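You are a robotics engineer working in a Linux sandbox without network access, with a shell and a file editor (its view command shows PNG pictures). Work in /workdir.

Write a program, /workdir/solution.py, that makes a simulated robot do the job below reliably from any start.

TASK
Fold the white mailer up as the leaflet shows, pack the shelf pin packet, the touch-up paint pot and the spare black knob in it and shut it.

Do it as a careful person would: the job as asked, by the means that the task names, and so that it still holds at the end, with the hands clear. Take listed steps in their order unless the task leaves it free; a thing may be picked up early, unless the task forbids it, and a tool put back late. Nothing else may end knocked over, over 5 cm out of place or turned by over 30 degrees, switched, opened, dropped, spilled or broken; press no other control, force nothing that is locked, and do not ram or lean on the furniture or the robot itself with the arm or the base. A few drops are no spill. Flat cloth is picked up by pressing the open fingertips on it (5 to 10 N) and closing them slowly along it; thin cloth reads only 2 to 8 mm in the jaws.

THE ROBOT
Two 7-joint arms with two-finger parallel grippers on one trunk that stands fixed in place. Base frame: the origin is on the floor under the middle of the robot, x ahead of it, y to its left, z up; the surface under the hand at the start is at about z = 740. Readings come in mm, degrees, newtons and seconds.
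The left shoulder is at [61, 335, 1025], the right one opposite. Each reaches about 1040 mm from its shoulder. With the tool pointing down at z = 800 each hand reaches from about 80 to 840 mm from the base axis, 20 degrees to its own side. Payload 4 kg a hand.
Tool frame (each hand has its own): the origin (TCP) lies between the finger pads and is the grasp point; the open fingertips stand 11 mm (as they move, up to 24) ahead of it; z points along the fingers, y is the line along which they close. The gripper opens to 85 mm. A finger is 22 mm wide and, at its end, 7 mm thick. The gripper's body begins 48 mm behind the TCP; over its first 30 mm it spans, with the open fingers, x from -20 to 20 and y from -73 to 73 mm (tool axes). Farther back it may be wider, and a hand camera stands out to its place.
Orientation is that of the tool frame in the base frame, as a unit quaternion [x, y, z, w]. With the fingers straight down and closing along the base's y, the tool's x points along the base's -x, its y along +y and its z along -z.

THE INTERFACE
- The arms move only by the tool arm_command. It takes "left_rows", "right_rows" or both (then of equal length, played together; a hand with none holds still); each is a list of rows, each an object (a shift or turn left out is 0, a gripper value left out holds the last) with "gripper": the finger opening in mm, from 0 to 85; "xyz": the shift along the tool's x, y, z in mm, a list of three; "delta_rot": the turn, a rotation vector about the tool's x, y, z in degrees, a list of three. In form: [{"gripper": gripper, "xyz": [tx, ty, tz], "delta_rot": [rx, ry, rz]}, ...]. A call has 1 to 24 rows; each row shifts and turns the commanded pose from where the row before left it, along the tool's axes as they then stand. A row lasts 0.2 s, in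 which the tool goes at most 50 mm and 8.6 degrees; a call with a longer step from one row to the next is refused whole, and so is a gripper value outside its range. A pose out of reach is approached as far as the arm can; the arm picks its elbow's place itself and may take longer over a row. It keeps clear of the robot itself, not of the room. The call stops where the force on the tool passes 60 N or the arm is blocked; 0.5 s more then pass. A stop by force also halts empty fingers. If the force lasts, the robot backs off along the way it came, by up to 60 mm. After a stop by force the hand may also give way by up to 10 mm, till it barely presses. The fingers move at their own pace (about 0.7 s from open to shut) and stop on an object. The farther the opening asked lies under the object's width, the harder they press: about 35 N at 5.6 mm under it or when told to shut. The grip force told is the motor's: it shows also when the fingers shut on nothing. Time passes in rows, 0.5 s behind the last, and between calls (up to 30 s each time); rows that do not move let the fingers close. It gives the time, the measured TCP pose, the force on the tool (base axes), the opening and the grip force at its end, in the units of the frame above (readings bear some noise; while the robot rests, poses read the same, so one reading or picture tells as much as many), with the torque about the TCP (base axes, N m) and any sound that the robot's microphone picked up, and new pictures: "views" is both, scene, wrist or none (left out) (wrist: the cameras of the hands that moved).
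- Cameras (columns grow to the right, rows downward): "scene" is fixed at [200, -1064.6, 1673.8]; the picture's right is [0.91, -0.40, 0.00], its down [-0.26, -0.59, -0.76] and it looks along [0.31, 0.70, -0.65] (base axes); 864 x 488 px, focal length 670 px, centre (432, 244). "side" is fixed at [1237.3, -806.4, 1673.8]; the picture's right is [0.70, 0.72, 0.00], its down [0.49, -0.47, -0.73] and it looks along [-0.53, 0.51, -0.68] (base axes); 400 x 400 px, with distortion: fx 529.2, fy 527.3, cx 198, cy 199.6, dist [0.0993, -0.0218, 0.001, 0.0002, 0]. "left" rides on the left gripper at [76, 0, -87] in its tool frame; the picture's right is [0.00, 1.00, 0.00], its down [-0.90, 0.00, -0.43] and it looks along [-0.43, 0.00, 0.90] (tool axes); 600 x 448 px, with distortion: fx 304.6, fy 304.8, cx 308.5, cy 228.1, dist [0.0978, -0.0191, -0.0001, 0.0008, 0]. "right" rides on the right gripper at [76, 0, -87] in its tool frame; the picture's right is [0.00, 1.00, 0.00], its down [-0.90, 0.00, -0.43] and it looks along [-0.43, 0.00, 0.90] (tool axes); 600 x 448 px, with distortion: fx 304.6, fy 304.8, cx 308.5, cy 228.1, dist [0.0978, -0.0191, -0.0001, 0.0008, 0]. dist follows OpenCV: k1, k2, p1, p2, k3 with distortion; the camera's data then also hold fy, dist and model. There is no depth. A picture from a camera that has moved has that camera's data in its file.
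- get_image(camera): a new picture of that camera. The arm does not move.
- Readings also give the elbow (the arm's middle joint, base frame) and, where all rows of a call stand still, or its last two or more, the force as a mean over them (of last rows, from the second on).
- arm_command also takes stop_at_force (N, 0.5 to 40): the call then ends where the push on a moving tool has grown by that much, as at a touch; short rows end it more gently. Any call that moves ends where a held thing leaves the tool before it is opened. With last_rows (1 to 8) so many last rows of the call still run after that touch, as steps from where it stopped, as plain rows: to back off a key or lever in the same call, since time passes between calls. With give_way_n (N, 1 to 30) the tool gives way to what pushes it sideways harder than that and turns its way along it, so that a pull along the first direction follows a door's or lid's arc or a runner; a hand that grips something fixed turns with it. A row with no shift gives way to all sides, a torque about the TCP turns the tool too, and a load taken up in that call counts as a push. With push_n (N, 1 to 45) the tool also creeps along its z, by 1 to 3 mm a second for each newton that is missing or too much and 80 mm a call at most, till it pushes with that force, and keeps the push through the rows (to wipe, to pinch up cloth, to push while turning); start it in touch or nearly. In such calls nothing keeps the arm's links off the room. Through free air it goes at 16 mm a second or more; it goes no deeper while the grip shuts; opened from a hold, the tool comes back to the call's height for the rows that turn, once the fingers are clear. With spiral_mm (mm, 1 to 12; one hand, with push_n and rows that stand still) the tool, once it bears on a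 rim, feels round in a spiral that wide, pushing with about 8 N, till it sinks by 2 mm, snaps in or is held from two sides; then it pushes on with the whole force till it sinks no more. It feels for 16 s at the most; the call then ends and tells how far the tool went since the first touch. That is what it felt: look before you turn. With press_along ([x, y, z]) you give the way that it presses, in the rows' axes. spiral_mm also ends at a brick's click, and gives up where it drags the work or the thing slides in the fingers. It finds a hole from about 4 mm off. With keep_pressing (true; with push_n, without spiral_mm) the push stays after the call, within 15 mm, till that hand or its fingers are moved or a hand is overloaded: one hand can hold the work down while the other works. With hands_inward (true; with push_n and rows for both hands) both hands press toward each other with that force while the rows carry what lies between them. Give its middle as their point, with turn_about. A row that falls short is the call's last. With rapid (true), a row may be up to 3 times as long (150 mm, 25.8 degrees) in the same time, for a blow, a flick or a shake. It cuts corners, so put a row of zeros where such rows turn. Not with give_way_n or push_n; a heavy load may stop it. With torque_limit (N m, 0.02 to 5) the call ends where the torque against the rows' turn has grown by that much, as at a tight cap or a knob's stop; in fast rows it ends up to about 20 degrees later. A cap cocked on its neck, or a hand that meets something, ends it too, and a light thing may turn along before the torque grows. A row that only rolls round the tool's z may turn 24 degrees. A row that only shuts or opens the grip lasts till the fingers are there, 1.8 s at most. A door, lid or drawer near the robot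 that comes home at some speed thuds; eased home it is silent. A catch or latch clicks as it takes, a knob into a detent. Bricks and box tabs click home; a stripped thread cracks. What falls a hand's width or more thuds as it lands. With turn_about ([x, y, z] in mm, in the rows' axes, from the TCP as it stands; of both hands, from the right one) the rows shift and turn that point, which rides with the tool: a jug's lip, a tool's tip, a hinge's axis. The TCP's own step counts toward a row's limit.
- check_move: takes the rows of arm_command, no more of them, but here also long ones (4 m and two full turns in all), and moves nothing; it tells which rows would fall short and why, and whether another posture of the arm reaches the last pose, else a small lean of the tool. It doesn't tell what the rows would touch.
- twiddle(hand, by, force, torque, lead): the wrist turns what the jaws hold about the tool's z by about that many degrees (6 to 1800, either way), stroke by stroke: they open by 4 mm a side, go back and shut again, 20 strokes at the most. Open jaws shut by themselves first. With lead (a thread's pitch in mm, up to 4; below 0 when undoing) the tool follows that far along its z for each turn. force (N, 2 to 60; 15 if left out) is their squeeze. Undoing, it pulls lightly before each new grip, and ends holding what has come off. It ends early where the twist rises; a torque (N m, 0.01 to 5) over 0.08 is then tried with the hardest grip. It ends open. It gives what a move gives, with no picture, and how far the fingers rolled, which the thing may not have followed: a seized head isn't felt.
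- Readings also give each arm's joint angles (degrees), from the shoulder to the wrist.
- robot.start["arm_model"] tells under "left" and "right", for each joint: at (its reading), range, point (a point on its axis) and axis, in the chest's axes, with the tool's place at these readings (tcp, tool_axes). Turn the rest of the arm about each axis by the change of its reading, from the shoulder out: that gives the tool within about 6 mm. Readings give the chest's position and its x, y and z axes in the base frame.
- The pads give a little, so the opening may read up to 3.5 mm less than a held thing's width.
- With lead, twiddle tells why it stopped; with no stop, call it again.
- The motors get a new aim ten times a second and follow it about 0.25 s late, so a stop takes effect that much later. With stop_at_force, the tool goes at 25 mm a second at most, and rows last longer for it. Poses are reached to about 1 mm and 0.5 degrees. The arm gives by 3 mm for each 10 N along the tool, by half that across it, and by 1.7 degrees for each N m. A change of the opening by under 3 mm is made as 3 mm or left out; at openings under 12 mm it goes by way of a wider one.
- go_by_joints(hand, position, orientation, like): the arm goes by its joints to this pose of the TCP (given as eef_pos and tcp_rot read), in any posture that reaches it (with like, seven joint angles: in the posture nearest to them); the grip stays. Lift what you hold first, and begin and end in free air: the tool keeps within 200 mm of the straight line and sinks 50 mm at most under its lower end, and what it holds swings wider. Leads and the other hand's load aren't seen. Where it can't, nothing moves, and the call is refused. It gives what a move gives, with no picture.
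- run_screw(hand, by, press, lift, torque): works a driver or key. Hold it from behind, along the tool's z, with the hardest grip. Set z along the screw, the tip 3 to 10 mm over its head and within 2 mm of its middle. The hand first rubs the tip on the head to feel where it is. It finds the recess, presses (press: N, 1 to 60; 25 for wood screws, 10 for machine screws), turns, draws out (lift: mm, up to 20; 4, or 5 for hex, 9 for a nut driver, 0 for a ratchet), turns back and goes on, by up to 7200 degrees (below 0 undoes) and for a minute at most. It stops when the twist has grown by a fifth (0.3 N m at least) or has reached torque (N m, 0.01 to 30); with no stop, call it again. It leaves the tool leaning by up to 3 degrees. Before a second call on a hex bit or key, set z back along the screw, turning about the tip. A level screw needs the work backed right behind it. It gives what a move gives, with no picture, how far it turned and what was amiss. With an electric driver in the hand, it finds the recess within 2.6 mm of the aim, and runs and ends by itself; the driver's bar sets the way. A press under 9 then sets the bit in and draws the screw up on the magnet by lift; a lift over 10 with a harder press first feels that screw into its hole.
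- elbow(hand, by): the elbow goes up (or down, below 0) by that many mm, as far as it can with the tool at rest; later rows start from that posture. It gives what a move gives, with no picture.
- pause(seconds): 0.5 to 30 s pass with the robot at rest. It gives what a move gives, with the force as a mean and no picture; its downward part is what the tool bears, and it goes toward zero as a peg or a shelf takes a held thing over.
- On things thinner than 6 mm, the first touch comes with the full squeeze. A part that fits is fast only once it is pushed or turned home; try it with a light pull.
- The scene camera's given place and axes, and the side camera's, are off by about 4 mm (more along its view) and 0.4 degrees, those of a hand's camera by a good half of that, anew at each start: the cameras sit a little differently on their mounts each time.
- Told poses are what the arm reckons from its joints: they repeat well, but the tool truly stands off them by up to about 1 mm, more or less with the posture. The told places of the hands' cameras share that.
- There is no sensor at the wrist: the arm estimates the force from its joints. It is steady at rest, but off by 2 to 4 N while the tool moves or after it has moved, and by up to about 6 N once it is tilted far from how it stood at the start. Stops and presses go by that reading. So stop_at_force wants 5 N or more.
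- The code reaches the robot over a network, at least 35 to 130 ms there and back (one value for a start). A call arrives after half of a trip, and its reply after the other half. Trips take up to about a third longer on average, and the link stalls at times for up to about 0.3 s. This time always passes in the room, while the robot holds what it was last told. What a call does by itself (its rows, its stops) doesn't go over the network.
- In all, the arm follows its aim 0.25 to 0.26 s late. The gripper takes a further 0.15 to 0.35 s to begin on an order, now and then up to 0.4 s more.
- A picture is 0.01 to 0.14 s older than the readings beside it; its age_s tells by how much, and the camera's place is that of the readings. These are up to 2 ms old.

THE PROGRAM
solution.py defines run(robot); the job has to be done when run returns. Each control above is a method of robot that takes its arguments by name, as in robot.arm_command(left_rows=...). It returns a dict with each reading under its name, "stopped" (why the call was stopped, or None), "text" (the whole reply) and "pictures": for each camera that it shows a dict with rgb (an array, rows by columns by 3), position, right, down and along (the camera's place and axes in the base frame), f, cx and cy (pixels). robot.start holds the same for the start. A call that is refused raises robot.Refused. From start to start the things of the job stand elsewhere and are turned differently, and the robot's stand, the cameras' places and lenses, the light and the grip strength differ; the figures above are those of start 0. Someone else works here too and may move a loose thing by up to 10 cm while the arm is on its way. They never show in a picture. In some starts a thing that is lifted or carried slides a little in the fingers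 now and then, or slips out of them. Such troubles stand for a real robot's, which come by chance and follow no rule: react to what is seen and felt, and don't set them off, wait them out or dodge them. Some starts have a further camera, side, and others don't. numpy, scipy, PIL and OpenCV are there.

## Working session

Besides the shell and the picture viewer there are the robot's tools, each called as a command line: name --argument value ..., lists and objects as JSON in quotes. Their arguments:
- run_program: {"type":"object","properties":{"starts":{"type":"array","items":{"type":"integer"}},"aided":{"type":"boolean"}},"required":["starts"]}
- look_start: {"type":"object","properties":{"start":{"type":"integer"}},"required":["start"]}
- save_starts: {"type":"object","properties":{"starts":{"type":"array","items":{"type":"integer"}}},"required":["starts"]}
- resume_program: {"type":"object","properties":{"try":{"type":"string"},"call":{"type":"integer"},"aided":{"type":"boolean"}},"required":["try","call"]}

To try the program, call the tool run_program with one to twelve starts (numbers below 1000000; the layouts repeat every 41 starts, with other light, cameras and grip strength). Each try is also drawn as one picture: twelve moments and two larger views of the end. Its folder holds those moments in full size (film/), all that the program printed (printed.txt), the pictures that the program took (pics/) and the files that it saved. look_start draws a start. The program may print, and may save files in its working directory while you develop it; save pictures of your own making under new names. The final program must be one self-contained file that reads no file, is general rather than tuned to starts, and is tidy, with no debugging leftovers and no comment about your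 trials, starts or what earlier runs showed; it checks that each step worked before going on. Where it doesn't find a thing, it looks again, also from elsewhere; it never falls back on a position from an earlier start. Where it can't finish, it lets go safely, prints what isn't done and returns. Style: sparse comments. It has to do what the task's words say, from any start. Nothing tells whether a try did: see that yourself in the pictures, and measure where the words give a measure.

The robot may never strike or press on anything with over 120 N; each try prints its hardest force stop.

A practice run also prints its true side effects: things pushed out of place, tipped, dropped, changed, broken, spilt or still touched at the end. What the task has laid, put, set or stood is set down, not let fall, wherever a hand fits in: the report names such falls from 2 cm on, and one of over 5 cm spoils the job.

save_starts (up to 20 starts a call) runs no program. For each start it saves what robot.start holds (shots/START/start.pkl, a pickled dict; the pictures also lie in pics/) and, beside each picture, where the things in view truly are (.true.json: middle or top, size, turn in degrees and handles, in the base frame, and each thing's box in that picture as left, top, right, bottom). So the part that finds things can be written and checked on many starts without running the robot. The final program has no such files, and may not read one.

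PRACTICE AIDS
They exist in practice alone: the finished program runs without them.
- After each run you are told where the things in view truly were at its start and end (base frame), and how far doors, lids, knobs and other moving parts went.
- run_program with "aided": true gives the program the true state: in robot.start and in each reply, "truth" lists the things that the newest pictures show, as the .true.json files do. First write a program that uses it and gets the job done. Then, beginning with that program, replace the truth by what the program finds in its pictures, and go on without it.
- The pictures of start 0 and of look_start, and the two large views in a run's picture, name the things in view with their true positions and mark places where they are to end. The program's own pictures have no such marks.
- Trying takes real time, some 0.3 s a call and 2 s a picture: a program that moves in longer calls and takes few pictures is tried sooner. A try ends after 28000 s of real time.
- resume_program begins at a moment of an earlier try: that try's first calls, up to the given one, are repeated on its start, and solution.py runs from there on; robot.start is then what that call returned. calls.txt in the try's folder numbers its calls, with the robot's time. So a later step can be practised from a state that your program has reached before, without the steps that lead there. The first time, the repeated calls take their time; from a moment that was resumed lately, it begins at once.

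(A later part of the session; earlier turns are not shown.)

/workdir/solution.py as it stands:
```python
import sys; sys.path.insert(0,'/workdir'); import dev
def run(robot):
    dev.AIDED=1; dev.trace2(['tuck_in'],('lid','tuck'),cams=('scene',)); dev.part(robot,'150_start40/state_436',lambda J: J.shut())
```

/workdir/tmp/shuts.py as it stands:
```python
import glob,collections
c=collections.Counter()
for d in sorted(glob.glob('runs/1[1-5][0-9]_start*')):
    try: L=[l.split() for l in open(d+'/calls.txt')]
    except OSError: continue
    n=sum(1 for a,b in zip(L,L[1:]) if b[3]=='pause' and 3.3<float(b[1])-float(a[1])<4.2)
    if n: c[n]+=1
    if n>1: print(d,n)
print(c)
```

```bash
cd /workdir; d=$(ls -d runs/* | tail -1); echo $d; cat $d/log.txt | cut -c1-160
```

```text
runs/152_start40
 T#448 tuck_i 45 box [-2  0  1] 0  lid=0 tuck=44
 T#450 tuck_i 45 l[ -0.1  92.4 228.2] F[-2 -1  0] w42.8 box [-2  0  1] 0  lid=0 tuck=44
 T#453 tuck_i 48 l[ -0.3 -18.6 130. ] F[-2 -3  2] w43.2 box [-1  2  1] 0  lid=43 tuck=79
 T#455 tuck_i 50 l[ -0.9 -22.3  74.3] F[-3 -2  4] w44.3 box [-2  2  1] 0  lid=69 tuck=114
 T#457 tuck_i 51 l[ -0.1 -34.   69.5] F[-3  2  3] w44.6 box [-1 -6  1] 0  lid=74 tuck=107
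 T#460 tuck_i 52 l[ -0.2 -36.6  81.5] F[-1 -1  0] w42.8 box [-1 -6  1] 0  lid=72 tuck=102
 T#462 tuck_i 52 l[ -0.3 -35.7 122.2] F[-3  0  0] w42.8 box [-1 -6  1] 0  lid=72 tuck=102
 T#464 tuck_i 53 l[ -0.8 -40.4 110.4] F[-3 -2 -1] w4.0 box [-1 -6  1] 0  lid=72 tuck=102
 T#466 tuck_i 54 l[  0.1 -40.7  58.7] F[-1 -2  3] w3.6 box [-1 -6  1] 0  lid=91 tuck=88
 T#469 tuck_i 56 l[  0.1 -39.6  72.7] F[-1 -1  0] w4.0 box [-1 -6  1] 0  lid=91 tuck=88
 T#471 tuck_i 56 l[ -0.2 -40.5 171.5] F[-2 -1  0] w4.0 box [-1 -6  1] 0  lid=91 tuck=88
```

```bash
cd /workdir; ./B; cp solution.py tmp/solution_153.py; rm -rf tmp/src_153; cp -r src tmp/src_153; head -3 solution.py
```

```text
unused globals {'rim', 'run'}
unread attrs set()
unknown self attrs set()
1692 solution.py
"""Folds a flat roll-end mailer with two hands, packs three things in it and shuts it, by the hand cameras alone."""
import math
import re
```

run_program --starts '[1059,1060,1061,1062,1063,1064,1065,1066,1067,1068,1069,1070]'

```text
start 1059: the program ran to its end; ended at 1218 s after 474 calls; force stops 0; side effects: none; picture: runs/153_start1059/film.png
truly, at the start (base frame, mm): white mailer middle [496.0, -36.0, 741.0], turned -79.0 degrees; shelf pin packet middle [465.0, 255.0, 750.0], turned 118.0 degrees; white mailer inside top [500.0, -35.0, 743.0], turned -79.0 degrees; touch-up paint pot middle [705.0, 167.0, 755.0], turned 162.0 degrees; spare black knob middle [549.0, 209.0, 752.0], turned 27.0 degrees; white mailer left inner wall middle [462.0, 144.0, 741.0], turned to 0.0 degrees (shut 90.0, open 0.0); white mailer front wall middle [412.0, -52.0, 741.0], turned to 0.0 degrees (shut 90.0, open 0.0); white mailer left wall top middle [468.0, 112.0, 741.0], turned to 0.0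 degrees (shut 90.0, open 0.0); white mailer right front ear middle [433.0, -160.0, 741.0], turned to -0.0 degrees (shut 90.0, open 0.0); white mailer right outer wall middle [517.0, -152.0, 741.0], turned to -0.0 degrees (shut 90.0, open 0.0); white mailer left outer wall middle [474.0, 80.0, 741.0], turned to -0.0 degrees (shut 90.0, open 0.0); white mailer back wall middle [581.0, -20.0, 741.0], turned to -0.0 degrees (shut 90.0, open 0.0); white mailer right wall top middle [524.0, -184.0, 741.0], turned to 0.0 degrees (shut 90.0, open 0.0); white mailer left front ear middle [392.0, 56.0, 741.0], turned to -0.0 degrees (shut 90.0, open 0.0); white mailer left back ear middle [559.0, 87.0, 741.0], turned to 0.0 degrees (shut 90.0, open 0.0); white mailer right back ear middle [599.0, -129.0, 741.0], turned to 0.0 degrees (shut 90.0, open 0.0)
truly, at the end (base frame, mm): white mailer middle [500.0, -58.0, 741.0], turned -180.0 degrees; shelf pin packet middle [497.0, -87.0, 753.0], turned 91.0 degrees; white mailer inside top [500.0, -62.0, 743.0], turned -180.0 degrees; touch-up paint pot middle [529.0, -39.0, 758.0], turned 160.0 degrees; spare black knob middle [475.0, -40.0, 755.0], turned 27.0 degrees; green cloth middle [576.0, -499.0, 741.0], its own corners [[415.0, -689.0, 741.0], [720.0, -687.0, 741.0], [726.0, -322.0, 741.0], [422.0, -324.0, 741.0]], 100% lying open; filler tub middle [505.0, -747.0, 761.0], turned -90.0 degrees; stain bottle middle [593.0, -747.0, 773.0], turned -90.0 degrees; roller sleeve middle [675.0, -747.0, 778.0], turned 90.0 degrees
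truly, parts that move: white mailer left inner wall turns from 90 (shut) to 0 (open) degrees: 0 at the start, 0 to 109.1 on the way, 89.2 at the end; white mailer front wall turns from 90 (shut) to 0 (open) degrees: 0 at the start, 0 to 150.7 on the way, 89.3 at the end; white mailer left wall top turns from 90 (shut) to 0 (open) degrees: 0 at the start, 0 to 98.1 on the way, 90.1 at the end; white mailer right front ear turns from 90 (shut) to 0 (open) degrees: -0 at the start, -43.9 to 155.8 on the way, 89.5 at the end; white mailer right outer wall turns from 90 (shut) to 0 (open) degrees: -0 at the start, -0.3 to 90.5 on the way, 89.5 at the end; white mailer left outer wall turns from 90 (shut) to 0 (open) degrees: -0 at the start, -0 to 90.5 on the way, 89.5 at the end; white mailer back wall turns from 90 (shut) to 0 (open) degrees: -0 at the start, -0.1 to 152.2 on the way, 91 at the end; white mailer right wall top turns from 90 (shut) to 0 (open) degrees: 0 at the start, 0 to 99.2 on the way, 91.8 at the end
The mailer is folded, packed and shut.

start 1060: the program ran to its end; ended at 1168 s after 475 calls; force stops 0; side effects: none; picture: runs/153_start1060/film.png
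truly, at the start (base frame, mm): white mailer middle [492.0, -169.0, 741.0], turned -154.0 degrees; shelf pin packet middle [474.0, 96.0, 750.0], turned -88.0 degrees; white mailer inside top [493.0, -172.0, 743.0], turned -154.0 degrees; touch-up paint pot middle [675.0, 97.0, 755.0], turned -133.0 degrees; spare black knob middle [552.0, 146.0, 752.0], turned -76.0 degrees; white mailer back wall middle [530.0, -246.0, 742.0], turned to 0.2 degrees (shut 90.0, open 0.0); white mailer right back ear middle [430.0, -293.0, 742.0], turned to -0.0 degrees (shut 90.0, open 0.0); white mailer right outer wall middle [386.0, -221.0, 742.0], turned to 0.0 degrees (shut 90.0, open 0.0); white mailer lid middle [567.0, -322.0, 742.0], turned to 0.4 degrees (shut 90.0, open 0.0); white mailer right lid wing middle [478.0, -366.0, 742.0], turned to -0.0 degrees (shut 90.0, open 0.0); white mailer right wall top middle [356.0, -235.0, 742.0], turned to 0.0 degrees (shut 90.0, open 0.0); white mailer right inner wall middle [327.0, -249.0, 742.0], turned to 0.0 degrees (shut 90.0, open 0.0); white mailer left back ear middle [628.0, -196.0, 742.0], turned to -0.0 degrees (shut 90.0, open 0.0); white mailer front wall middle [454.0, -92.0, 741.0], turned to -0.0 degrees (shut 90.0, open 0.0); white mailer right front ear middle [356.0, -141.0, 742.0], turned to 0.0 degrees (shut 90.0, open 0.0); white mailer left lid wing middle [656.0, -279.0, 742.0], turned to -0.0 degrees (shut 90.0, open 0.0)
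truly, at the end (base frame, mm): white mailer middle [471.0, -74.0, 741.0], turned 180.0 degrees; shelf pin packet middle [468.0, -97.0, 753.0], turned 1.0 degrees; white mailer inside top [471.0, -78.0, 743.0], turned 180.0 degrees; touch-up paint pot middle [498.0, -57.0, 758.0], turned -134.0 degrees; spare black knob middle [441.0, -56.0, 755.0], turned -77.0 degrees; green cloth middle [526.0, -599.0, 741.0], its own corners [[365.0, -789.0, 741.0], [670.0, -787.0, 741.0], [677.0, -422.0, 741.0], [372.0, -424.0, 741.0]], 100% lying open
truly, parts that move: white mailer back wall turns from 90 (shut) to 0 (open) degrees: 0.2 at the start, -0.1 to 153.2 on the way, 90.9 at the end; white mailer right back ear turns from 90 (shut) to 0 (open) degrees: -0 at the start, -48.7 to 159.9 on the way, 89.5 at the end; white mailer right outer wall turns from 90 (shut) to 0 (open) degrees: 0 at the start, -1.9 to 90.5 on the way, 89.5 at the end; white mailer lid turns from 90 (shut) to 0 (open) degrees: 0.4 at the start, -5.9 to 91.5 on the way, 91.5 at the end; white mailer right lid wing turns from 90 (shut) to 0 (open) degrees: -0 at the start, -14.8 to 158.8 on the way, 93.3 at the end; white mailer right wall top turns from 90 (shut) to 0 (open) degrees: 0 at the start, 0 to 99.2 on the way, 91.2 at the end; white mailer right inner wall turns from 90 (shut) to 0 (open) degrees: 0 at the start, 0 to 109.2 on the way, 88.1 at the end; white mailer left back ear turns from 90 (shut) to 0 (open) degrees: -0 at the start, -48.7 to 155.9 on the way, 89.5 at the end
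The mailer is folded, packed and shut.

start 1061: the program ran to its end; ended at 1182 s after 490 calls; force stops 0; side effects: none; picture: runs/153_start1061/film.png
truly, at the start (base frame, mm): white mailer middle [562.0, -124.0, 741.0], turned 153.0 degrees; shelf pin packet middle [383.0, 56.0, 750.0], turned -30.0 degrees; white mailer inside top [560.0, -128.0, 743.0], turned 153.0 degrees; touch-up paint pot middle [577.0, 93.0, 755.0], turned 77.0 degrees; spare black knob middle [477.0, 128.0, 752.0], turned 75.0 degrees; white mailer right front ear middle [501.0, 1.0, 741.0], turned to -0.0 degrees (shut 90.0, open 0.0); white mailer lid middle [485.0, -277.0, 741.0], turned to -0.0 degrees (shut 90.0, open 0.0); white mailer back wall middle [523.0, -201.0, 741.0], turned to -0.0 degrees (shut 90.0, open 0.0); white mailer right lid wing middle [397.0, -233.0, 741.0], turned to 0.0 degrees (shut 90.0, open 0.0); white mailer right back ear middle [426.0, -151.0, 741.0], turned to 0.0 degrees (shut 90.0, open 0.0); white mailer tuck flap middle [449.0, -349.0, 741.0], turned to -0.0 degrees (shut 90.0, open 0.0); white mailer left lid wing middle [573.0, -322.0, 741.0], turned to 0.0 degrees (shut 90.0, open 0.0); white mailer left back ear middle [622.0, -249.0, 741.0], turned to 0.0 degrees (shut 90.0, open 0.0); white mailer front wall middle [600.0, -48.0, 741.0], turned to 0.0 degrees (shut 90.0, open 0.0); white mailer right inner wall middle [398.0, -42.0, 741.0], turned to 0.0 degrees (shut 90.0, open 0.0); white mailer right wall top middle [427.0, -57.0, 741.0], turned to 0.0 degrees (shut 90.0, open 0.0)
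truly, at the end (base frame, mm): white mailer middle [472.0, -74.0, 741.0], turned -180.0 degrees; shelf pin packet middle [469.0, -101.0, 753.0], turned 0.0 degrees; white mailer inside top [472.0, -78.0, 743.0], turned -180.0 degrees; touch-up paint pot middle [498.0, -56.0, 758.0], turned 68.0 degrees; spare black knob middle [445.0, -57.0, 755.0], turned 76.0 degrees; green cloth middle [526.0, -599.0, 741.0], its own corners [[365.0, -789.0, 741.0], [670.0, -787.0, 741.0], [677.0, -422.0, 741.0], [371.0, -424.0, 741.0]], 100% lying open
truly, parts that move: white mailer right front ear turns from 90 (shut) to 0 (open) degrees: -0 at the start, -43.4 to 159.5 on the way, 89.5 at the end; white mailer lid turns from 90 (shut) to 0 (open) degrees: -0 at the start, -6.2 to 91.5 on the way, 91.4 at the end; white mailer back wall turns from 90 (shut) to 0 (open) degrees: -0 at the start, -0.1 to 151.8 on the way, 91 at the end; white mailer right lid wing turns from 90 (shut) to 0 (open) degrees: 0 at the start, -15.7 to 160.2 on the way, 94.6 at the end; white mailer right back ear turns from 90 (shut) to 0 (open) degrees: 0 at the start, -43.5 to 158.6 on the way, 89.5 at the end; white mailer tuck flap turns from 90 (shut) to 0 (open) degrees: -0 at the start, -0.2 to 117.4 on the way, 88.1 at the end; white mailer left lid wing turns from 90 (shut) to 0 (open) degrees: 0 at the start, -15.1 to 160.8 on the way, 95 at the end; white mailer left back ear turns from 90 (shut) to 0 (open) degrees: 0 at the start, -43.5 to 160.4 on the way, 89.5 at the end
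While trying to pack the paint pot: the paint pot is not between the fingers
The mailer is folded, packed and shut.

start 1062: the program ran to its end; ended at 1240 s after 491 calls; force stops 0; side effects: none; picture: runs/153_start1062/film.png
truly, at the start (base frame, mm): white mailer middle [434.0, -57.0, 741.0], turned -95.0 degrees; shelf pin packet middle [411.0, 217.0, 750.0], turned 0.0 degrees; white mailer inside top [438.0, -57.0, 743.0], turned -95.0 degrees; touch-up paint pot middle [600.0, 260.0, 755.0], turned 3.0 degrees; spare black knob middle [552.0, 141.0, 752.0], turned -170.0 degrees; white mailer back wall middle [520.0, -64.0, 741.0], turned to -0.0 degrees (shut 90.0, open 0.0); white mailer right outer wall middle [424.0, -174.0, 741.0], turned to -0.0 degrees (shut 90.0, open 0.0); white mailer front wall middle [348.0, -49.0, 741.0], turned to 0.0 degrees (shut 90.0, open 0.0); white mailer right back ear middle [509.0, -173.0, 741.0], turned to 0.0 degrees (shut 90.0, open 0.0); white mailer left outer wall middle [443.0, 61.0, 741.0], turned to -0.0 degrees (shut 90.0, open 0.0); white mailer left back ear middle [527.0, 46.0, 741.0], turned to 0.0 degrees (shut 90.0, open 0.0); white mailer right wall top middle [421.0, -207.0, 741.0], turned to 0.0 degrees (shut 90.0, open 0.0); white mailer right front ear middle [340.0, -159.0, 741.0], turned to -0.0 degrees (shut 90.0, open 0.0); white mailer lid middle [604.0, -71.0, 741.0], turned to -0.0 degrees (shut 90.0, open 0.0); white mailer left front ear middle [358.0, 60.0, 741.0], turned to -0.0 degrees (shut 90.0, open 0.0); white mailer left wall top middle [446.0, 94.0, 741.0], turned to 0.0 degrees (shut 90.0, open 0.0)
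truly, at the end (base frame, mm): white mailer middle [465.0, -78.0, 741.0], turned -180.0 degrees; shelf pin packet middle [467.0, -102.0, 753.0], turned 0.0 degrees; white mailer inside top [465.0, -82.0, 743.0], turned -180.0 degrees; touch-up paint pot middle [495.0, -57.0, 758.0], turned 2.0 degrees; spare black knob middle [442.0, -58.0, 755.0], turned -170.0 degrees; green cloth middle [526.0, -499.0, 741.0], its own corners [[365.0, -689.0, 741.0], [670.0, -688.0, 741.0], [676.0, -323.0, 741.0], [372.0, -324.0, 741.0]], 100% lying open; stain bottle middle [543.0, -747.0, 773.0], turned -90.0 degrees; roller sleeve middle [625.0, -747.0, 778.0], turned 90.0 degrees; filler tub middle [455.0, -747.0, 761.0], turned -90.0 degrees
truly, parts that move: white mailer back wall turns from 90 (shut) to 0 (open) degrees: -0 at the start, -0.1 to 148 on the way, 91 at the end; white mailer right outer wall turns from 90 (shut) to 0 (open) degrees: -0 at the start, -0.5 to 90.5 on the way, 89.5 at the end; white mailer front wall turns from 90 (shut) to 0 (open) degrees: 0 at the start, 0 to 150.5 on the way, 89.4 at the end; white mailer right back ear turns from 90 (shut) to 0 (open) degrees: 0 at the start, -27.8 to 156.7 on the way, 89.5 at the end; white mailer left outer wall turns from 90 (shut) to 0 (open) degrees: -0 at the start, -0 to 90.5 on the way, 89.5 at the end; white mailer left back ear turns from 90 (shut) to 0 (open) degrees: 0 at the start, -13.3 to 162.2 on the way, 89.5 at the end; white mailer right wall top turns from 90 (shut) to 0 (open) degrees: 0 at the start, 0 to 99.1 on the way, 91.3 at the end; white mailer right front ear turns from 90 (shut) to 0 (open) degrees: -0 at the start, -43.2 to 158.3 on the way, 89.5 at the end
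The mailer is folded, packed and shut.

start 1063: the program ran to its end; ended at 1218 s after 478 calls; force stops 0; side effects: none; picture: runs/153_start1063/film.png
truly, at the start (base frame, mm): white mailer middle [520.0, -77.0, 741.0], turned -126.0 degrees; shelf pin packet middle [461.0, 164.0, 750.0], turned -145.0 degrees; white mailer inside top [523.0, -79.0, 743.0], turned -126.0 degrees; touch-up paint pot middle [427.0, 89.0, 755.0], turned 29.0 degrees; spare black knob middle [636.0, 203.0, 752.0], turned 39.0 degrees; white mailer back wall middle [590.0, -127.0, 741.0], turned to -0.0 degrees (shut 90.0, open 0.0); white mailer right back ear middle [524.0, -216.0, 741.0], turned to 0.0 degrees (shut 90.0, open 0.0); white mailer right outer wall middle [451.0, -173.0, 741.0], turned to -0.0 degrees (shut 90.0, open 0.0); white mailer right wall top middle [431.0, -199.0, 741.0], turned to 0.0 degrees (shut 90.0, open 0.0); white mailer front wall middle [450.0, -27.0, 741.0], turned to 0.0 degrees (shut 90.0, open 0.0); white mailer lid middle [658.0, -177.0, 741.0], turned to -0.0 degrees (shut 90.0, open 0.0); white mailer right front ear middle [387.0, -117.0, 741.0], turned to -0.0 degrees (shut 90.0, open 0.0); white mailer right lid wing middle [601.0, -257.0, 741.0], turned to 0.0 degrees (shut 90.0, open 0.0); white mailer right inner wall middle [413.0, -226.0, 741.0], turned to 0.0 degrees (shut 90.0, open 0.0); white mailer left back ear middle [653.0, -38.0, 741.0], turned to 0.0 degrees (shut 90.0, open 0.0); white mailer left outer wall middle [589.0, 19.0, 741.0], turned to -0.0 degrees (shut 90.0, open 0.0)
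truly, at the end (base frame, mm): white mailer middle [469.0, -73.0, 741.0], turned -180.0 degrees; shelf pin packet middle [468.0, -99.0, 753.0], turned -180.0 degrees; white mailer inside top [469.0, -77.0, 743.0], turned -180.0 degrees; touch-up paint pot middle [493.0, -53.0, 758.0], turned 28.0 degrees; spare black knob middle [440.0, -53.0, 755.0], turned 39.0 degrees; green cloth middle [526.0, -549.0, 741.0], its own corners [[365.0, -739.0, 741.0], [670.0, -737.0, 741.0], [676.0, -372.0, 741.0], [371.0, -374.0, 741.0]], 100% lying open; stain bottle middle [543.0, -797.0, 773.0], turned -90.0 degrees; roller sleeve middle [625.0, -797.0, 778.0], turned 90.0 degrees; filler tub middle [455.0, -797.0, 761.0], turned -90.0 degrees
truly, parts that move: white mailer back wall turns from 90 (shut) to 0 (open) degrees: -0 at the start, -0.1 to 152.4 on the way, 90.9 at the end; white mailer right back ear turns from 90 (shut) to 0 (open) degrees: 0 at the start, -45.6 to 161.8 on the way, 89.5 at the end; white mailer right outer wall turns from 90 (shut) to 0 (open) degrees: -0 at the start, -0.9 to 90.5 on the way, 89.5 at the end; white mailer right wall top turns from 90 (shut) to 0 (open) degrees: 0 at the start, -1.2 to 99.2 on the way, 90.7 at the end; white mailer front wall turns from 90 (shut) to 0 (open) degrees: 0 at the start, 0 to 150.6 on the way, 89.4 at the end; white mailer lid turns from 90 (shut) to 0 (open) degrees: -0 at the start, -4.6 to 91.5 on the way, 91.5 at the end; white mailer right front ear turns from 90 (shut) to 0 (open) degrees: -0 at the start, -43.6 to 153.9 on the way, 89.5 at the end; white mailer right lid wing turns from 90 (shut) to 0 (open) degrees: 0 at the start, -15.1 to 164.2 on the way, 96.3 at the end
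The mailer is folded, packed and shut.

start 1064: the program ran to its end; ended at 1236 s after 475 calls; force stops 0; side effects: none; picture: runs/153_start1064/film.png
truly, at the start (base frame, mm): white mailer middle [468.0, -245.0, 741.0], turned -61.0 degrees; shelf pin packet middle [669.0, 19.0, 750.0], turned 114.0 degrees; white mailer inside top [472.0, -243.0, 743.0], turned -61.0 degrees; touch-up paint pot middle [518.0, 51.0, 755.0], turned 169.0 degrees; spare black knob middle [447.0, -7.0, 752.0], turned -106.0 degrees; white mailer right outer wall middle [526.0, -347.0, 741.0], turned to -0.0 degrees (shut 90.0, open 0.0); white mailer right wall top middle [542.0, -376.0, 741.0], turned to 0.0 degrees (shut 90.0, open 0.0); white mailer right front ear middle [449.0, -382.0, 741.0], turned to -0.0 degrees (shut 90.0, open 0.0); white mailer right inner wall middle [558.0, -404.0, 741.0], turned to 0.0 degrees (shut 90.0, open 0.0); white mailer right back ear middle [596.0, -299.0, 741.0], turned to 0.0 degrees (shut 90.0, open 0.0); white mailer front wall middle [394.0, -287.0, 741.0], turned to 0.0 degrees (shut 90.0, open 0.0); white mailer back wall middle [543.0, -202.0, 741.0], turned to -0.0 degrees (shut 90.0, open 0.0); white mailer right lid wing middle [666.0, -246.0, 741.0], turned to 0.0 degrees (shut 90.0, open 0.0); white mailer lid middle [617.0, -161.0, 741.0], turned to -0.0 degrees (shut 90.0, open 0.0); white mailer left front ear middle [341.0, -191.0, 741.0], turned to -0.0 degrees (shut 90.0, open 0.0); white mailer left outer wall middle [410.0, -142.0, 741.0], turned to -0.0 degrees (shut 90.0, open 0.0)
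truly, at the end (base frame, mm): white mailer middle [463.0, -74.0, 741.0], turned 180.0 degrees; shelf pin packet middle [460.0, -100.0, 753.0], turned 89.0 degrees; white mailer inside top [463.0, -78.0, 743.0], turned 180.0 degrees; touch-up paint pot middle [489.0, -55.0, 758.0], turned 168.0 degrees; spare black knob middle [436.0, -55.0, 755.0], turned -107.0 degrees; green cloth middle [526.0, -699.0, 741.0], its own corners [[365.0, -889.0, 741.0], [670.0, -888.0, 741.0], [676.0, -523.0, 741.0], [371.0, -524.0, 741.0]], 100% lying open
truly, parts that move: white mailer right outer wall turns from 90 (shut) to 0 (open) degrees: -0 at the start, -0.3 to 90.5 on the way, 89.5 at the end; white mailer right wall top turns from 90 (shut) to 0 (open) degrees: 0 at the start, 0 to 99 on the way, 92 at the end; white mailer right front ear turns from 90 (shut) to 0 (open) degrees: -0 at the start, -40.1 to 152.7 on the way, 89.5 at the end; white mailer right inner wall turns from 90 (shut) to 0 (open) degrees: 0 at the start, 0 to 109.4 on the way, 87.3 at the end; white mailer right back ear turns from 90 (shut) to 0 (open) degrees: 0 at the start, -48.8 to 164.5 on the way, 89.5 at the end; white mailer front wall turns from 90 (shut) to 0 (open) degrees: 0 at the start, 0 to 149.7 on the way, 89.5 at the end; white mailer back wall turns from 90 (shut) to 0 (open) degrees: -0 at the start, -0.1 to 153.3 on the way, 90.9 at the end; white mailer right lid wing turns from 90 (shut) to 0 (open) degrees: 0 at the start, -15.2 to 161.5 on the way, 95.5 at the end
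The mailer is folded, packed and shut.

start 1065: the program ran to its end; ended at 1136 s after 445 calls; force stops 0; side effects: none; picture: runs/153_start1065/film.png
truly, at the start (base frame, mm): white mailer middle [533.0, -40.0, 742.0], turned -171.0 degrees; shelf pin packet middle [641.0, 225.0, 750.0], turned -46.0 degrees; white mailer inside top [534.0, -44.0, 743.0], turned -171.0 degrees; touch-up paint pot middle [665.0, 158.0, 755.0], turned 95.0 degrees; spare black knob middle [477.0, 122.0, 752.0], turned -82.0 degrees; white mailer back wall middle [547.0, -125.0, 742.0], turned to 0.2 degrees (shut 90.0, open 0.0); white mailer lid middle [561.0, -208.0, 742.0], turned to 0.4 degrees (shut 90.0, open 0.0); white mailer right back ear middle [439.0, -141.0, 742.0], turned to -0.0 degrees (shut 90.0, open 0.0); white mailer right lid wing middle [463.0, -225.0, 742.0], turned to -0.0 degrees (shut 90.0, open 0.0); white mailer tuck flap middle [574.0, -288.0, 743.0], turned to 0.1 degrees (shut 90.0, open 0.0); white mailer left lid wing middle [658.0, -193.0, 742.0], turned to -0.0 degrees (shut 90.0, open 0.0); white mailer right outer wall middle [417.0, -59.0, 742.0], turned to -0.0 degrees (shut 90.0, open 0.0); white mailer left back ear middle [655.0, -106.0, 742.0], turned to -0.0 degrees (shut 90.0, open 0.0); white mailer right wall top middle [384.0, -64.0, 741.0], turned to 0.0 degrees (shut 90.0, open 0.0); white mailer left outer wall middle [650.0, -21.0, 742.0], turned to -0.0 degrees (shut 90.0, open 0.0); white mailer right inner wall middle [353.0, -70.0, 741.0], turned to -0.0 degrees (shut 90.0, open 0.0)
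truly, at the end (base frame, mm): white mailer middle [523.0, -36.0, 741.0], turned 180.0 degrees; shelf pin packet middle [523.0, -61.0, 753.0], turned -90.0 degrees; white mailer inside top [523.0, -40.0, 743.0], turned 180.0 degrees; touch-up paint pot middle [551.0, -16.0, 758.0], turned 96.0 degrees; spare black knob middle [494.0, -17.0, 755.0], turned -82.0 degrees; green cloth middle [576.0, -499.0, 741.0], its own corners [[415.0, -689.0, 741.0], [720.0, -687.0, 741.0], [725.0, -323.0, 741.0], [422.0, -325.0, 741.0]], 100% lying open; filler tub middle [505.0, -747.0, 761.0], turned -90.0 degrees; stain bottle middle [593.0, -747.0, 773.0], turned -90.0 degrees; roller sleeve middle [675.0, -747.0, 778.0], turned 90.0 degrees
truly, parts that move: white mailer back wall turns from 90 (shut) to 0 (open) degrees: 0.2 at the start, -0.1 to 152.9 on the way, 90.9 at the end; white mailer lid turns from 90 (shut) to 0 (open) degrees: 0.4 at the start, -4.5 to 91.5 on the way, 91.5 at the end; white mailer right back ear turns from 90 (shut) to 0 (open) degrees: -0 at the start, -47.5 to 153.9 on the way, 89.5 at the end; white mailer right lid wing turns from 90 (shut) to 0 (open) degrees: -0 at the start, -15.2 to 163 on the way, 96.5 at the end; white mailer tuck flap turns from 90 (shut) to 0 (open) degrees: 0.1 at the start, -0.4 to 108.8 on the way, 88 at the end; white mailer left lid wing turns from 90 (shut) to 0 (open) degrees: -0 at the start, -15.8 to 161.7 on the way, 95.7 at the end; white mailer right outer wall turns from 90 (shut) to 0 (open) degrees: -0 at the start, -0.3 to 90.5 on the way, 89.5 at the end; white mailer left back ear turns from 90 (shut) to 0 (open) degrees: -0 at the start, -47.5 to 161.2 on the way, 89.5 at the end
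The mailer is folded, packed and shut.

start 1066: the program ran to its end; ended at 1166 s after 459 calls; force stops 0; side effects: none; picture: runs/153_start1066/film.png
truly, at the start (base frame, mm): white mailer middle [521.0, -255.0, 741.0], turned -112.0 degrees; shelf pin packet middle [543.0, 25.0, 750.0], turned 117.0 degrees; white mailer inside top [525.0, -257.0, 743.0], turned -112.0 degrees; touch-up paint pot middle [624.0, 34.0, 755.0], turned -65.0 degrees; spare black knob middle [468.0, -2.0, 752.0], turned -15.0 degrees; white mailer right front ear middle [401.0, -325.0, 741.0], turned to -0.0 degrees (shut 90.0, open 0.0); white mailer right outer wall middle [476.0, -364.0, 741.0], turned to -0.0 degrees (shut 90.0, open 0.0); white mailer right wall top middle [464.0, -395.0, 741.0], turned to 0.0 degrees (shut 90.0, open 0.0); white mailer front wall middle [442.0, -223.0, 741.0], turned to 0.0 degrees (shut 90.0, open 0.0); white mailer left inner wall middle [590.0, -86.0, 741.0], turned to 0.0 degrees (shut 90.0, open 0.0); white mailer right inner wall middle [451.0, -425.0, 741.0], turned to 0.0 degrees (shut 90.0, open 0.0); white mailer right back ear middle [557.0, -389.0, 741.0], turned to 0.0 degrees (shut 90.0, open 0.0); white mailer left wall top middle [578.0, -116.0, 741.0], turned to 0.0 degrees (shut 90.0, open 0.0); white mailer left front ear middle [484.0, -121.0, 741.0], turned to -0.0 degrees (shut 90.0, open 0.0); white mailer back wall middle [601.0, -288.0, 741.0], turned to -0.0 degrees (shut 90.0, open 0.0); white mailer left outer wall middle [566.0, -146.0, 741.0], turned to -0.0 degrees (shut 90.0, open 0.0)
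truly, at the end (base frame, mm): white mailer middle [508.0, -55.0, 741.0], turned -180.0 degrees; shelf pin packet middle [504.0, -77.0, 753.0], turned -180.0 degrees; white mailer inside top [508.0, -59.0, 743.0], turned -180.0 degrees; touch-up paint pot middle [533.0, -34.0, 758.0], turned -65.0 degrees; spare black knob middle [479.0, -35.0, 755.0], turned -14.0 degrees; green cloth middle [576.0, -699.0, 741.0], its own corners [[415.0, -889.0, 741.0], [720.0, -887.0, 741.0], [726.0, -522.0, 741.0], [421.0, -525.0, 741.0]], 100% lying open
truly, parts that move: white mailer right front ear turns from 90 (shut) to 0 (open) degrees: -0 at the start, -39.1 to 157.9 on the way, 89.5 at the end; white mailer right outer wall turns from 90 (shut) to 0 (open) degrees: -0 at the start, -0.3 to 90.5 on the way, 89.5 at the end; white mailer right wall top turns from 90 (shut) to 0 (open) degrees: 0 at the start, -0.8 to 98.8 on the way, 90.8 at the end; white mailer front wall turns from 90 (shut) to 0 (open) degrees: 0 at the start, 0 to 149.5 on the way, 89.3 at the end; white mailer left inner wall turns from 90 (shut) to 0 (open) degrees: 0 at the start, -0.1 to 110 on the way, 89.9 at the end; white mailer right inner wall turns from 90 (shut) to 0 (open) degrees: 0 at the start, 0 to 109.5 on the way, 88.5 at the end; white mailer right back ear turns from 90 (shut) to 0 (open) degrees: 0 at the start, -41.8 to 158.7 on the way, 89.5 at the end; white mailer left wall top turns from 90 (shut) to 0 (open) degrees: 0 at the start, 0 to 98.9 on the way, 89.4 at the end
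The mailer is folded, packed and shut.

start 1067: the program ran to its end; ended at 1315 s after 529 calls; force stops 0; side effects: none; picture: runs/153_start1067/film.png
truly, at the start (base frame, mm): white mailer middle [550.0, -132.0, 742.0], turned 165.0 degrees; shelf pin packet middle [486.0, 66.0, 750.0], turned 3.0 degrees; white mailer inside top [549.0, -136.0, 743.0], turned 165.0 degrees; touch-up paint pot middle [388.0, 43.0, 755.0], turned 112.0 degrees; spare black knob middle [555.0, 51.0, 752.0], turned -81.0 degrees; white mailer lid middle [506.0, -297.0, 742.0], turned to 0.3 degrees (shut 90.0, open 0.0); white mailer right lid wing middle [410.0, -272.0, 742.0], turned to -0.0 degrees (shut 90.0, open 0.0); white mailer back wall middle [528.0, -215.0, 742.0], turned to 0.1 degrees (shut 90.0, open 0.0); white mailer right back ear middle [422.0, -186.0, 742.0], turned to -0.0 degrees (shut 90.0, open 0.0); white mailer tuck flap middle [485.0, -375.0, 743.0], turned to 0.1 degrees (shut 90.0, open 0.0); white mailer left lid wing middle [601.0, -323.0, 742.0], turned to -0.0 degrees (shut 90.0, open 0.0); white mailer left back ear middle [634.0, -242.0, 742.0], turned to -0.0 degrees (shut 90.0, open 0.0); white mailer right outer wall middle [436.0, -102.0, 742.0], turned to -0.0 degrees (shut 90.0, open 0.0); white mailer right wall top middle [404.0, -93.0, 742.0], turned to 0.0 degrees (shut 90.0, open 0.0); white mailer right front ear middle [465.0, -22.0, 742.0], turned to 0.0 degrees (shut 90.0, open 0.0); white mailer right inner wall middle [373.0, -85.0, 742.0], turned to 0.0 degrees (shut 90.0, open 0.0)
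truly, at the end (base frame, mm): white mailer middle [466.0, -77.0, 741.0], turned 180.0 degrees; shelf pin packet middle [464.0, -105.0, 753.0], turned 0.0 degrees; white mailer inside top [466.0, -81.0, 743.0], turned 180.0 degrees; touch-up paint pot middle [493.0, -59.0, 758.0], turned 111.0 degrees; spare black knob middle [439.0, -60.0, 755.0], turned -80.0 degrees; green cloth middle [526.0, -599.0, 741.0], its own corners [[365.0, -789.0, 741.0], [670.0, -787.0, 741.0], [676.0, -422.0, 741.0], [372.0, -424.0, 741.0]], 100% lying open
truly, parts that move: white mailer lid turns from 90 (shut) to 0 (open) degrees: 0.3 at the start, -3.8 to 91.4 on the way, 91.4 at the end; white mailer right lid wing turns from 90 (shut) to 0 (open) degrees: -0 at the start, -14.9 to 166.9 on the way, 98.4 at the end; white mailer back wall turns from 90 (shut) to 0 (open) degrees: 0.1 at the start, -0.1 to 152.6 on the way, 91 at the end; white mailer right back ear turns from 90 (shut) to 0 (open) degrees: -0 at the start, -46.5 to 164.8 on the way, 89.5 at the end; white mailer tuck flap turns from 90 (shut) to 0 (open) degrees: 0.1 at the start, -0.4 to 110.7 on the way, 88.1 at the end; white mailer left lid wing turns from 90 (shut) to 0 (open) degrees: -0 at the start, -15.3 to 157.9 on the way, 93.2 at the end; white mailer left back ear turns from 90 (shut) to 0 (open) degrees: -0 at the start, -46.5 to 154.3 on the way, 89.5 at the end; white mailer right outer wall turns from 90 (shut) to 0 (open) degrees: -0 at the start, -0.7 to 90.5 on the way, 89.5 at the end
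While trying to pack the shelf pin packet: stopped in row 17 (left hand): the held thing left the tool; the commanded pose is now the measured one
The mailer is folded, packed and shut.

start 1068: the program ran to its end; ended at 1104 s after 439 calls; force stops 0; side effects: none; picture: runs/153_start1068/film.png
truly, at the start (base frame, mm): white mailer middle [562.0, -134.0, 741.0], turned -174.0 degrees; shelf pin packet middle [538.0, 90.0, 750.0], turned -59.0 degrees; white mailer inside top [562.0, -138.0, 743.0], turned -174.0 degrees; touch-up paint pot middle [400.0, 88.0, 755.0], turned 150.0 degrees; spare black knob middle [443.0, 25.0, 752.0], turned -95.0 degrees; white mailer right back ear middle [462.0, -230.0, 741.0], turned to 0.0 degrees (shut 90.0, open 0.0); white mailer back wall middle [571.0, -220.0, 741.0], turned to -0.0 degrees (shut 90.0, open 0.0); white mailer right outer wall middle [445.0, -147.0, 741.0], turned to -0.0 degrees (shut 90.0, open 0.0); white mailer right lid wing middle [482.0, -315.0, 741.0], turned to 0.0 degrees (shut 90.0, open 0.0); white mailer right wall top middle [412.0, -151.0, 741.0], turned to 0.0 degrees (shut 90.0, open 0.0); white mailer lid middle [580.0, -304.0, 741.0], turned to -0.0 degrees (shut 90.0, open 0.0); white mailer right inner wall middle [380.0, -154.0, 741.0], turned to 0.0 degrees (shut 90.0, open 0.0); white mailer right front ear middle [443.0, -62.0, 741.0], turned to -0.0 degrees (shut 90.0, open 0.0); white mailer front wall middle [553.0, -49.0, 741.0], turned to 0.0 degrees (shut 90.0, open 0.0); white mailer left back ear middle [680.0, -206.0, 741.0], turned to 0.0 degrees (shut 90.0, open 0.0); white mailer tuck flap middle [589.0, -384.0, 741.0], turned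 to -0.0 degrees (shut 90.0, open 0.0)
truly, at the end (base frame, mm): white mailer middle [474.0, -76.0, 741.0], turned -179.0 degrees; shelf pin packet middle [474.0, -103.0, 753.0], turned -89.0 degrees; white mailer inside top [474.0, -80.0, 743.0], turned -179.0 degrees; touch-up paint pot middle [500.0, -57.0, 758.0], turned 151.0 degrees; spare black knob middle [445.0, -57.0, 755.0], turned -95.0 degrees; green cloth middle [526.0, -649.0, 741.0], its own corners [[365.0, -839.0, 741.0], [670.0, -838.0, 741.0], [676.0, -472.0, 741.0], [372.0, -474.0, 741.0]], 100% lying open
truly, parts that move: white mailer right back ear turns from 90 (shut) to 0 (open) degrees: 0 at the start, -42.9 to 152 on the way, 89.5 at the end; white mailer back wall turns from 90 (shut) to 0 (open) degrees: -0 at the start, -0 to 151.6 on the way, 90.9 at the end; white mailer right outer wall turns from 90 (shut) to 0 (open) degrees: -0 at the start, -0.4 to 90.5 on the way, 89.5 at the end; white mailer right lid wing turns from 90 (shut) to 0 (open) degrees: 0 at the start, -15.1 to 164 on the way, 97 at the end; white mailer right wall top turns from 90 (shut) to 0 (open) degrees: 0 at the start, 0 to 99.2 on the way, 91.8 at the end; white mailer lid turns from 90 (shut) to 0 (open) degrees: -0 at the start, -3.9 to 91.5 on the way, 91.5 at the end; white mailer right inner wall turns from 90 (shut) to 0 (open) degrees: 0 at the start, 0 to 109.1 on the way, 87.5 at the end; white mailer right front ear turns from 90 (shut) to 0 (open) degrees: -0 at the start, -40.9 to 165.6 on the way, 89.5 at the end
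The mailer is folded, packed and shut.

start 1069: the program ran to its end; ended at 1166 s after 465 calls; force stops 0; side effects: none; picture: runs/153_start1069/film.png
truly, at the start (base frame, mm): white mailer middle [547.0, -239.0, 742.0], turned -148.0 degrees; shelf pin packet middle [611.0, 51.0, 750.0], turned 30.0 degrees; white mailer inside top [549.0, -243.0, 743.0], turned -148.0 degrees; touch-up paint pot middle [421.0, 49.0, 755.0], turned -105.0 degrees; spare black knob middle [428.0, -17.0, 752.0], turned -32.0 degrees; white mailer right lid wing middle [553.0, -437.0, 743.0], turned to 0.2 degrees (shut 90.0, open 0.0); white mailer lid middle [636.0, -384.0, 743.0], turned to 0.4 degrees (shut 90.0, open 0.0); white mailer back wall middle [592.0, -313.0, 742.0], turned to 0.4 degrees (shut 90.0, open 0.0); white mailer right back ear middle [498.0, -369.0, 742.0], turned to -0.0 degrees (shut 90.0, open 0.0); white mailer tuck flap middle [679.0, -453.0, 744.0], turned to 0.0 degrees (shut 90.0, open 0.0); white mailer right outer wall middle [446.0, -301.0, 742.0], turned to -0.0 degrees (shut 90.0, open 0.0); white mailer left lid wing middle [721.0, -333.0, 743.0], turned to -0.0 degrees (shut 90.0, open 0.0); white mailer right wall top middle [418.0, -318.0, 742.0], turned to 0.0 degrees (shut 90.0, open 0.0); white mailer left back ear middle [685.0, -254.0, 742.0], turned to -0.0 degrees (shut 90.0, open 0.0); white mailer right inner wall middle [391.0, -335.0, 742.0], turned to 0.0 degrees (shut 90.0, open 0.0); white mailer left outer wall middle [647.0, -177.0, 741.0], turned to 0.0 degrees (shut 90.0, open 0.0)
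truly, at the end (base frame, mm): white mailer middle [473.0, -75.0, 741.0], turned 180.0 degrees; shelf pin packet middle [469.0, -104.0, 753.0], turned 0.0 degrees; white mailer inside top [473.0, -79.0, 743.0], turned 180.0 degrees; touch-up paint pot middle [499.0, -56.0, 758.0], turned -105.0 degrees; spare black knob middle [447.0, -56.0, 755.0], turned -32.0 degrees; green cloth middle [526.0, -649.0, 741.0], its own corners [[365.0, -839.0, 741.0], [670.0, -837.0, 741.0], [676.0, -472.0, 741.0], [372.0, -474.0, 741.0]], 100% lying open
truly, parts that move: white mailer right lid wing turns from 90 (shut) to 0 (open) degrees: 0.2 at the start, -15.3 to 162.7 on the way, 95.9 at the end; white mailer lid turns from 90 (shut) to 0 (open) degrees: 0.4 at the start, -4 to 91.2 on the way, 91.2 at the end; white mailer back wall turns from 90 (shut) to 0 (open) degrees: 0.4 at the start, -0.1 to 154.3 on the way, 90.8 at the end; white mailer right back ear turns from 90 (shut) to 0 (open) degrees: -0 at the start, -52.6 to 158 on the way, 89.5 at the end; white mailer tuck flap turns from 90 (shut) to 0 (open) degrees: 0 at the start, -1.1 to 107.6 on the way, 88.4 at the end; white mailer right outer wall turns from 90 (shut) to 0 (open) degrees: -0 at the start, -0.8 to 90.5 on the way, 89.5 at the end; white mailer left lid wing turns from 90 (shut) to 0 (open) degrees: -0 at the start, -15.1 to 155.6 on the way, 91.9 at the end; white mailer right wall top turns from 90 (shut) to 0 (open) degrees: 0 at the start, -0.3 to 99.3 on the way, 91.7 at the end
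The mailer is folded, packed and shut.

start 1070: the program ran to its end; ended at 1185 s after 485 calls; force stops 0; side effects: none; picture: runs/153_start1070/film.png
truly, at the start (base frame, mm): white mailer middle [540.0, -238.0, 741.0], turned -75.0 degrees; shelf pin packet middle [557.0, 98.0, 750.0], turned 0.0 degrees; white mailer inside top [543.0, -237.0, 743.0], turned -75.0 degrees; touch-up paint pot middle [454.0, 49.0, 755.0], turned 115.0 degrees; spare black knob middle [519.0, 27.0, 752.0], turned -64.0 degrees; white mailer right outer wall middle [571.0, -352.0, 741.0], turned to -0.0 degrees (shut 90.0, open 0.0); white mailer right wall top middle [579.0, -384.0, 741.0], turned to 0.0 degrees (shut 90.0, open 0.0); white mailer right inner wall middle [588.0, -415.0, 741.0], turned to 0.0 degrees (shut 90.0, open 0.0); white mailer right front ear middle [487.0, -367.0, 741.0], turned to -0.0 degrees (shut 90.0, open 0.0); white mailer right back ear middle [650.0, -322.0, 741.0], turned to 0.0 degrees (shut 90.0, open 0.0); white mailer left inner wall middle [491.0, -62.0, 741.0], turned to 0.0 degrees (shut 90.0, open 0.0); white mailer front wall middle [457.0, -261.0, 741.0], turned to 0.0 degrees (shut 90.0, open 0.0); white mailer back wall middle [623.0, -216.0, 741.0], turned to -0.0 degrees (shut 90.0, open 0.0); white mailer left wall top middle [500.0, -93.0, 741.0], turned to 0.0 degrees (shut 90.0, open 0.0); white mailer right lid wing middle [731.0, -288.0, 741.0], turned to 0.0 degrees (shut 90.0, open 0.0); white mailer left back ear middle [592.0, -110.0, 741.0], turned to 0.0 degrees (shut 90.0, open 0.0)
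truly, at the end (base frame, mm): white mailer middle [506.0, -55.0, 741.0], turned 180.0 degrees; shelf pin packet middle [505.0, -80.0, 753.0], turned -1.0 degrees; white mailer inside top [506.0, -59.0, 743.0], turned 180.0 degrees; touch-up paint pot middle [528.0, -36.0, 758.0], turned 84.0 degrees; spare black knob middle [476.0, -35.0, 755.0], turned -64.0 degrees; green cloth middle [576.0, -649.0, 741.0], its own corners [[415.0, -839.0, 741.0], [720.0, -838.0, 741.0], [726.0, -473.0, 741.0], [421.0, -474.0, 741.0]], 100% lying open
truly, parts that move: white mailer right outer wall turns from 90 (shut) to 0 (open) degrees: -0 at the start, -0.4 to 90.5 on the way, 89.5 at the end; white mailer right wall top turns from 90 (shut) to 0 (open) degrees: 0 at the start, -0.1 to 99.3 on the way, 90.9 at the end; white mailer right inner wall turns from 90 (shut) to 0 (open) degrees: 0 at the start, 0 to 109.5 on the way, 88.4 at the end; white mailer right front ear turns from 90 (shut) to 0 (open) degrees: -0 at the start, -41.8 to 160.4 on the way, 89.5 at the end; white mailer right back ear turns from 90 (shut) to 0 (open) degrees: 0 at the start, -48.9 to 156.1 on the way, 89.5 at the end; white mailer left inner wall turns from 90 (shut) to 0 (open) degrees: 0 at the start, 0 to 109.5 on the way, 87.7 at the end; white mailer front wall turns from 90 (shut) to 0 (open) degrees: 0 at the start, 0 to 150.2 on the way, 89.5 at the end; white mailer back wall turns from 90 (shut) to 0 (open) degrees: -0 at the start, -0.1 to 153.3 on the way, 90.9 at the end
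The mailer is folded, packed and shut.
```

```bash
cd /workdir && cmp solution.py tmp/solution_153.py && echo same && ./L 153; python tmp/shuts.py 2>&1 | tail -20; wc solution.py; ls -la tmp/m.png
```

```text
same
12 (1520, 870)
runs/150_start40 2
Counter({1: 139, 2: 1})
 1692 10122 82605 solution.py
-rw-r--r-- 1 agent agent 1547895 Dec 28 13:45 tmp/m.png
```

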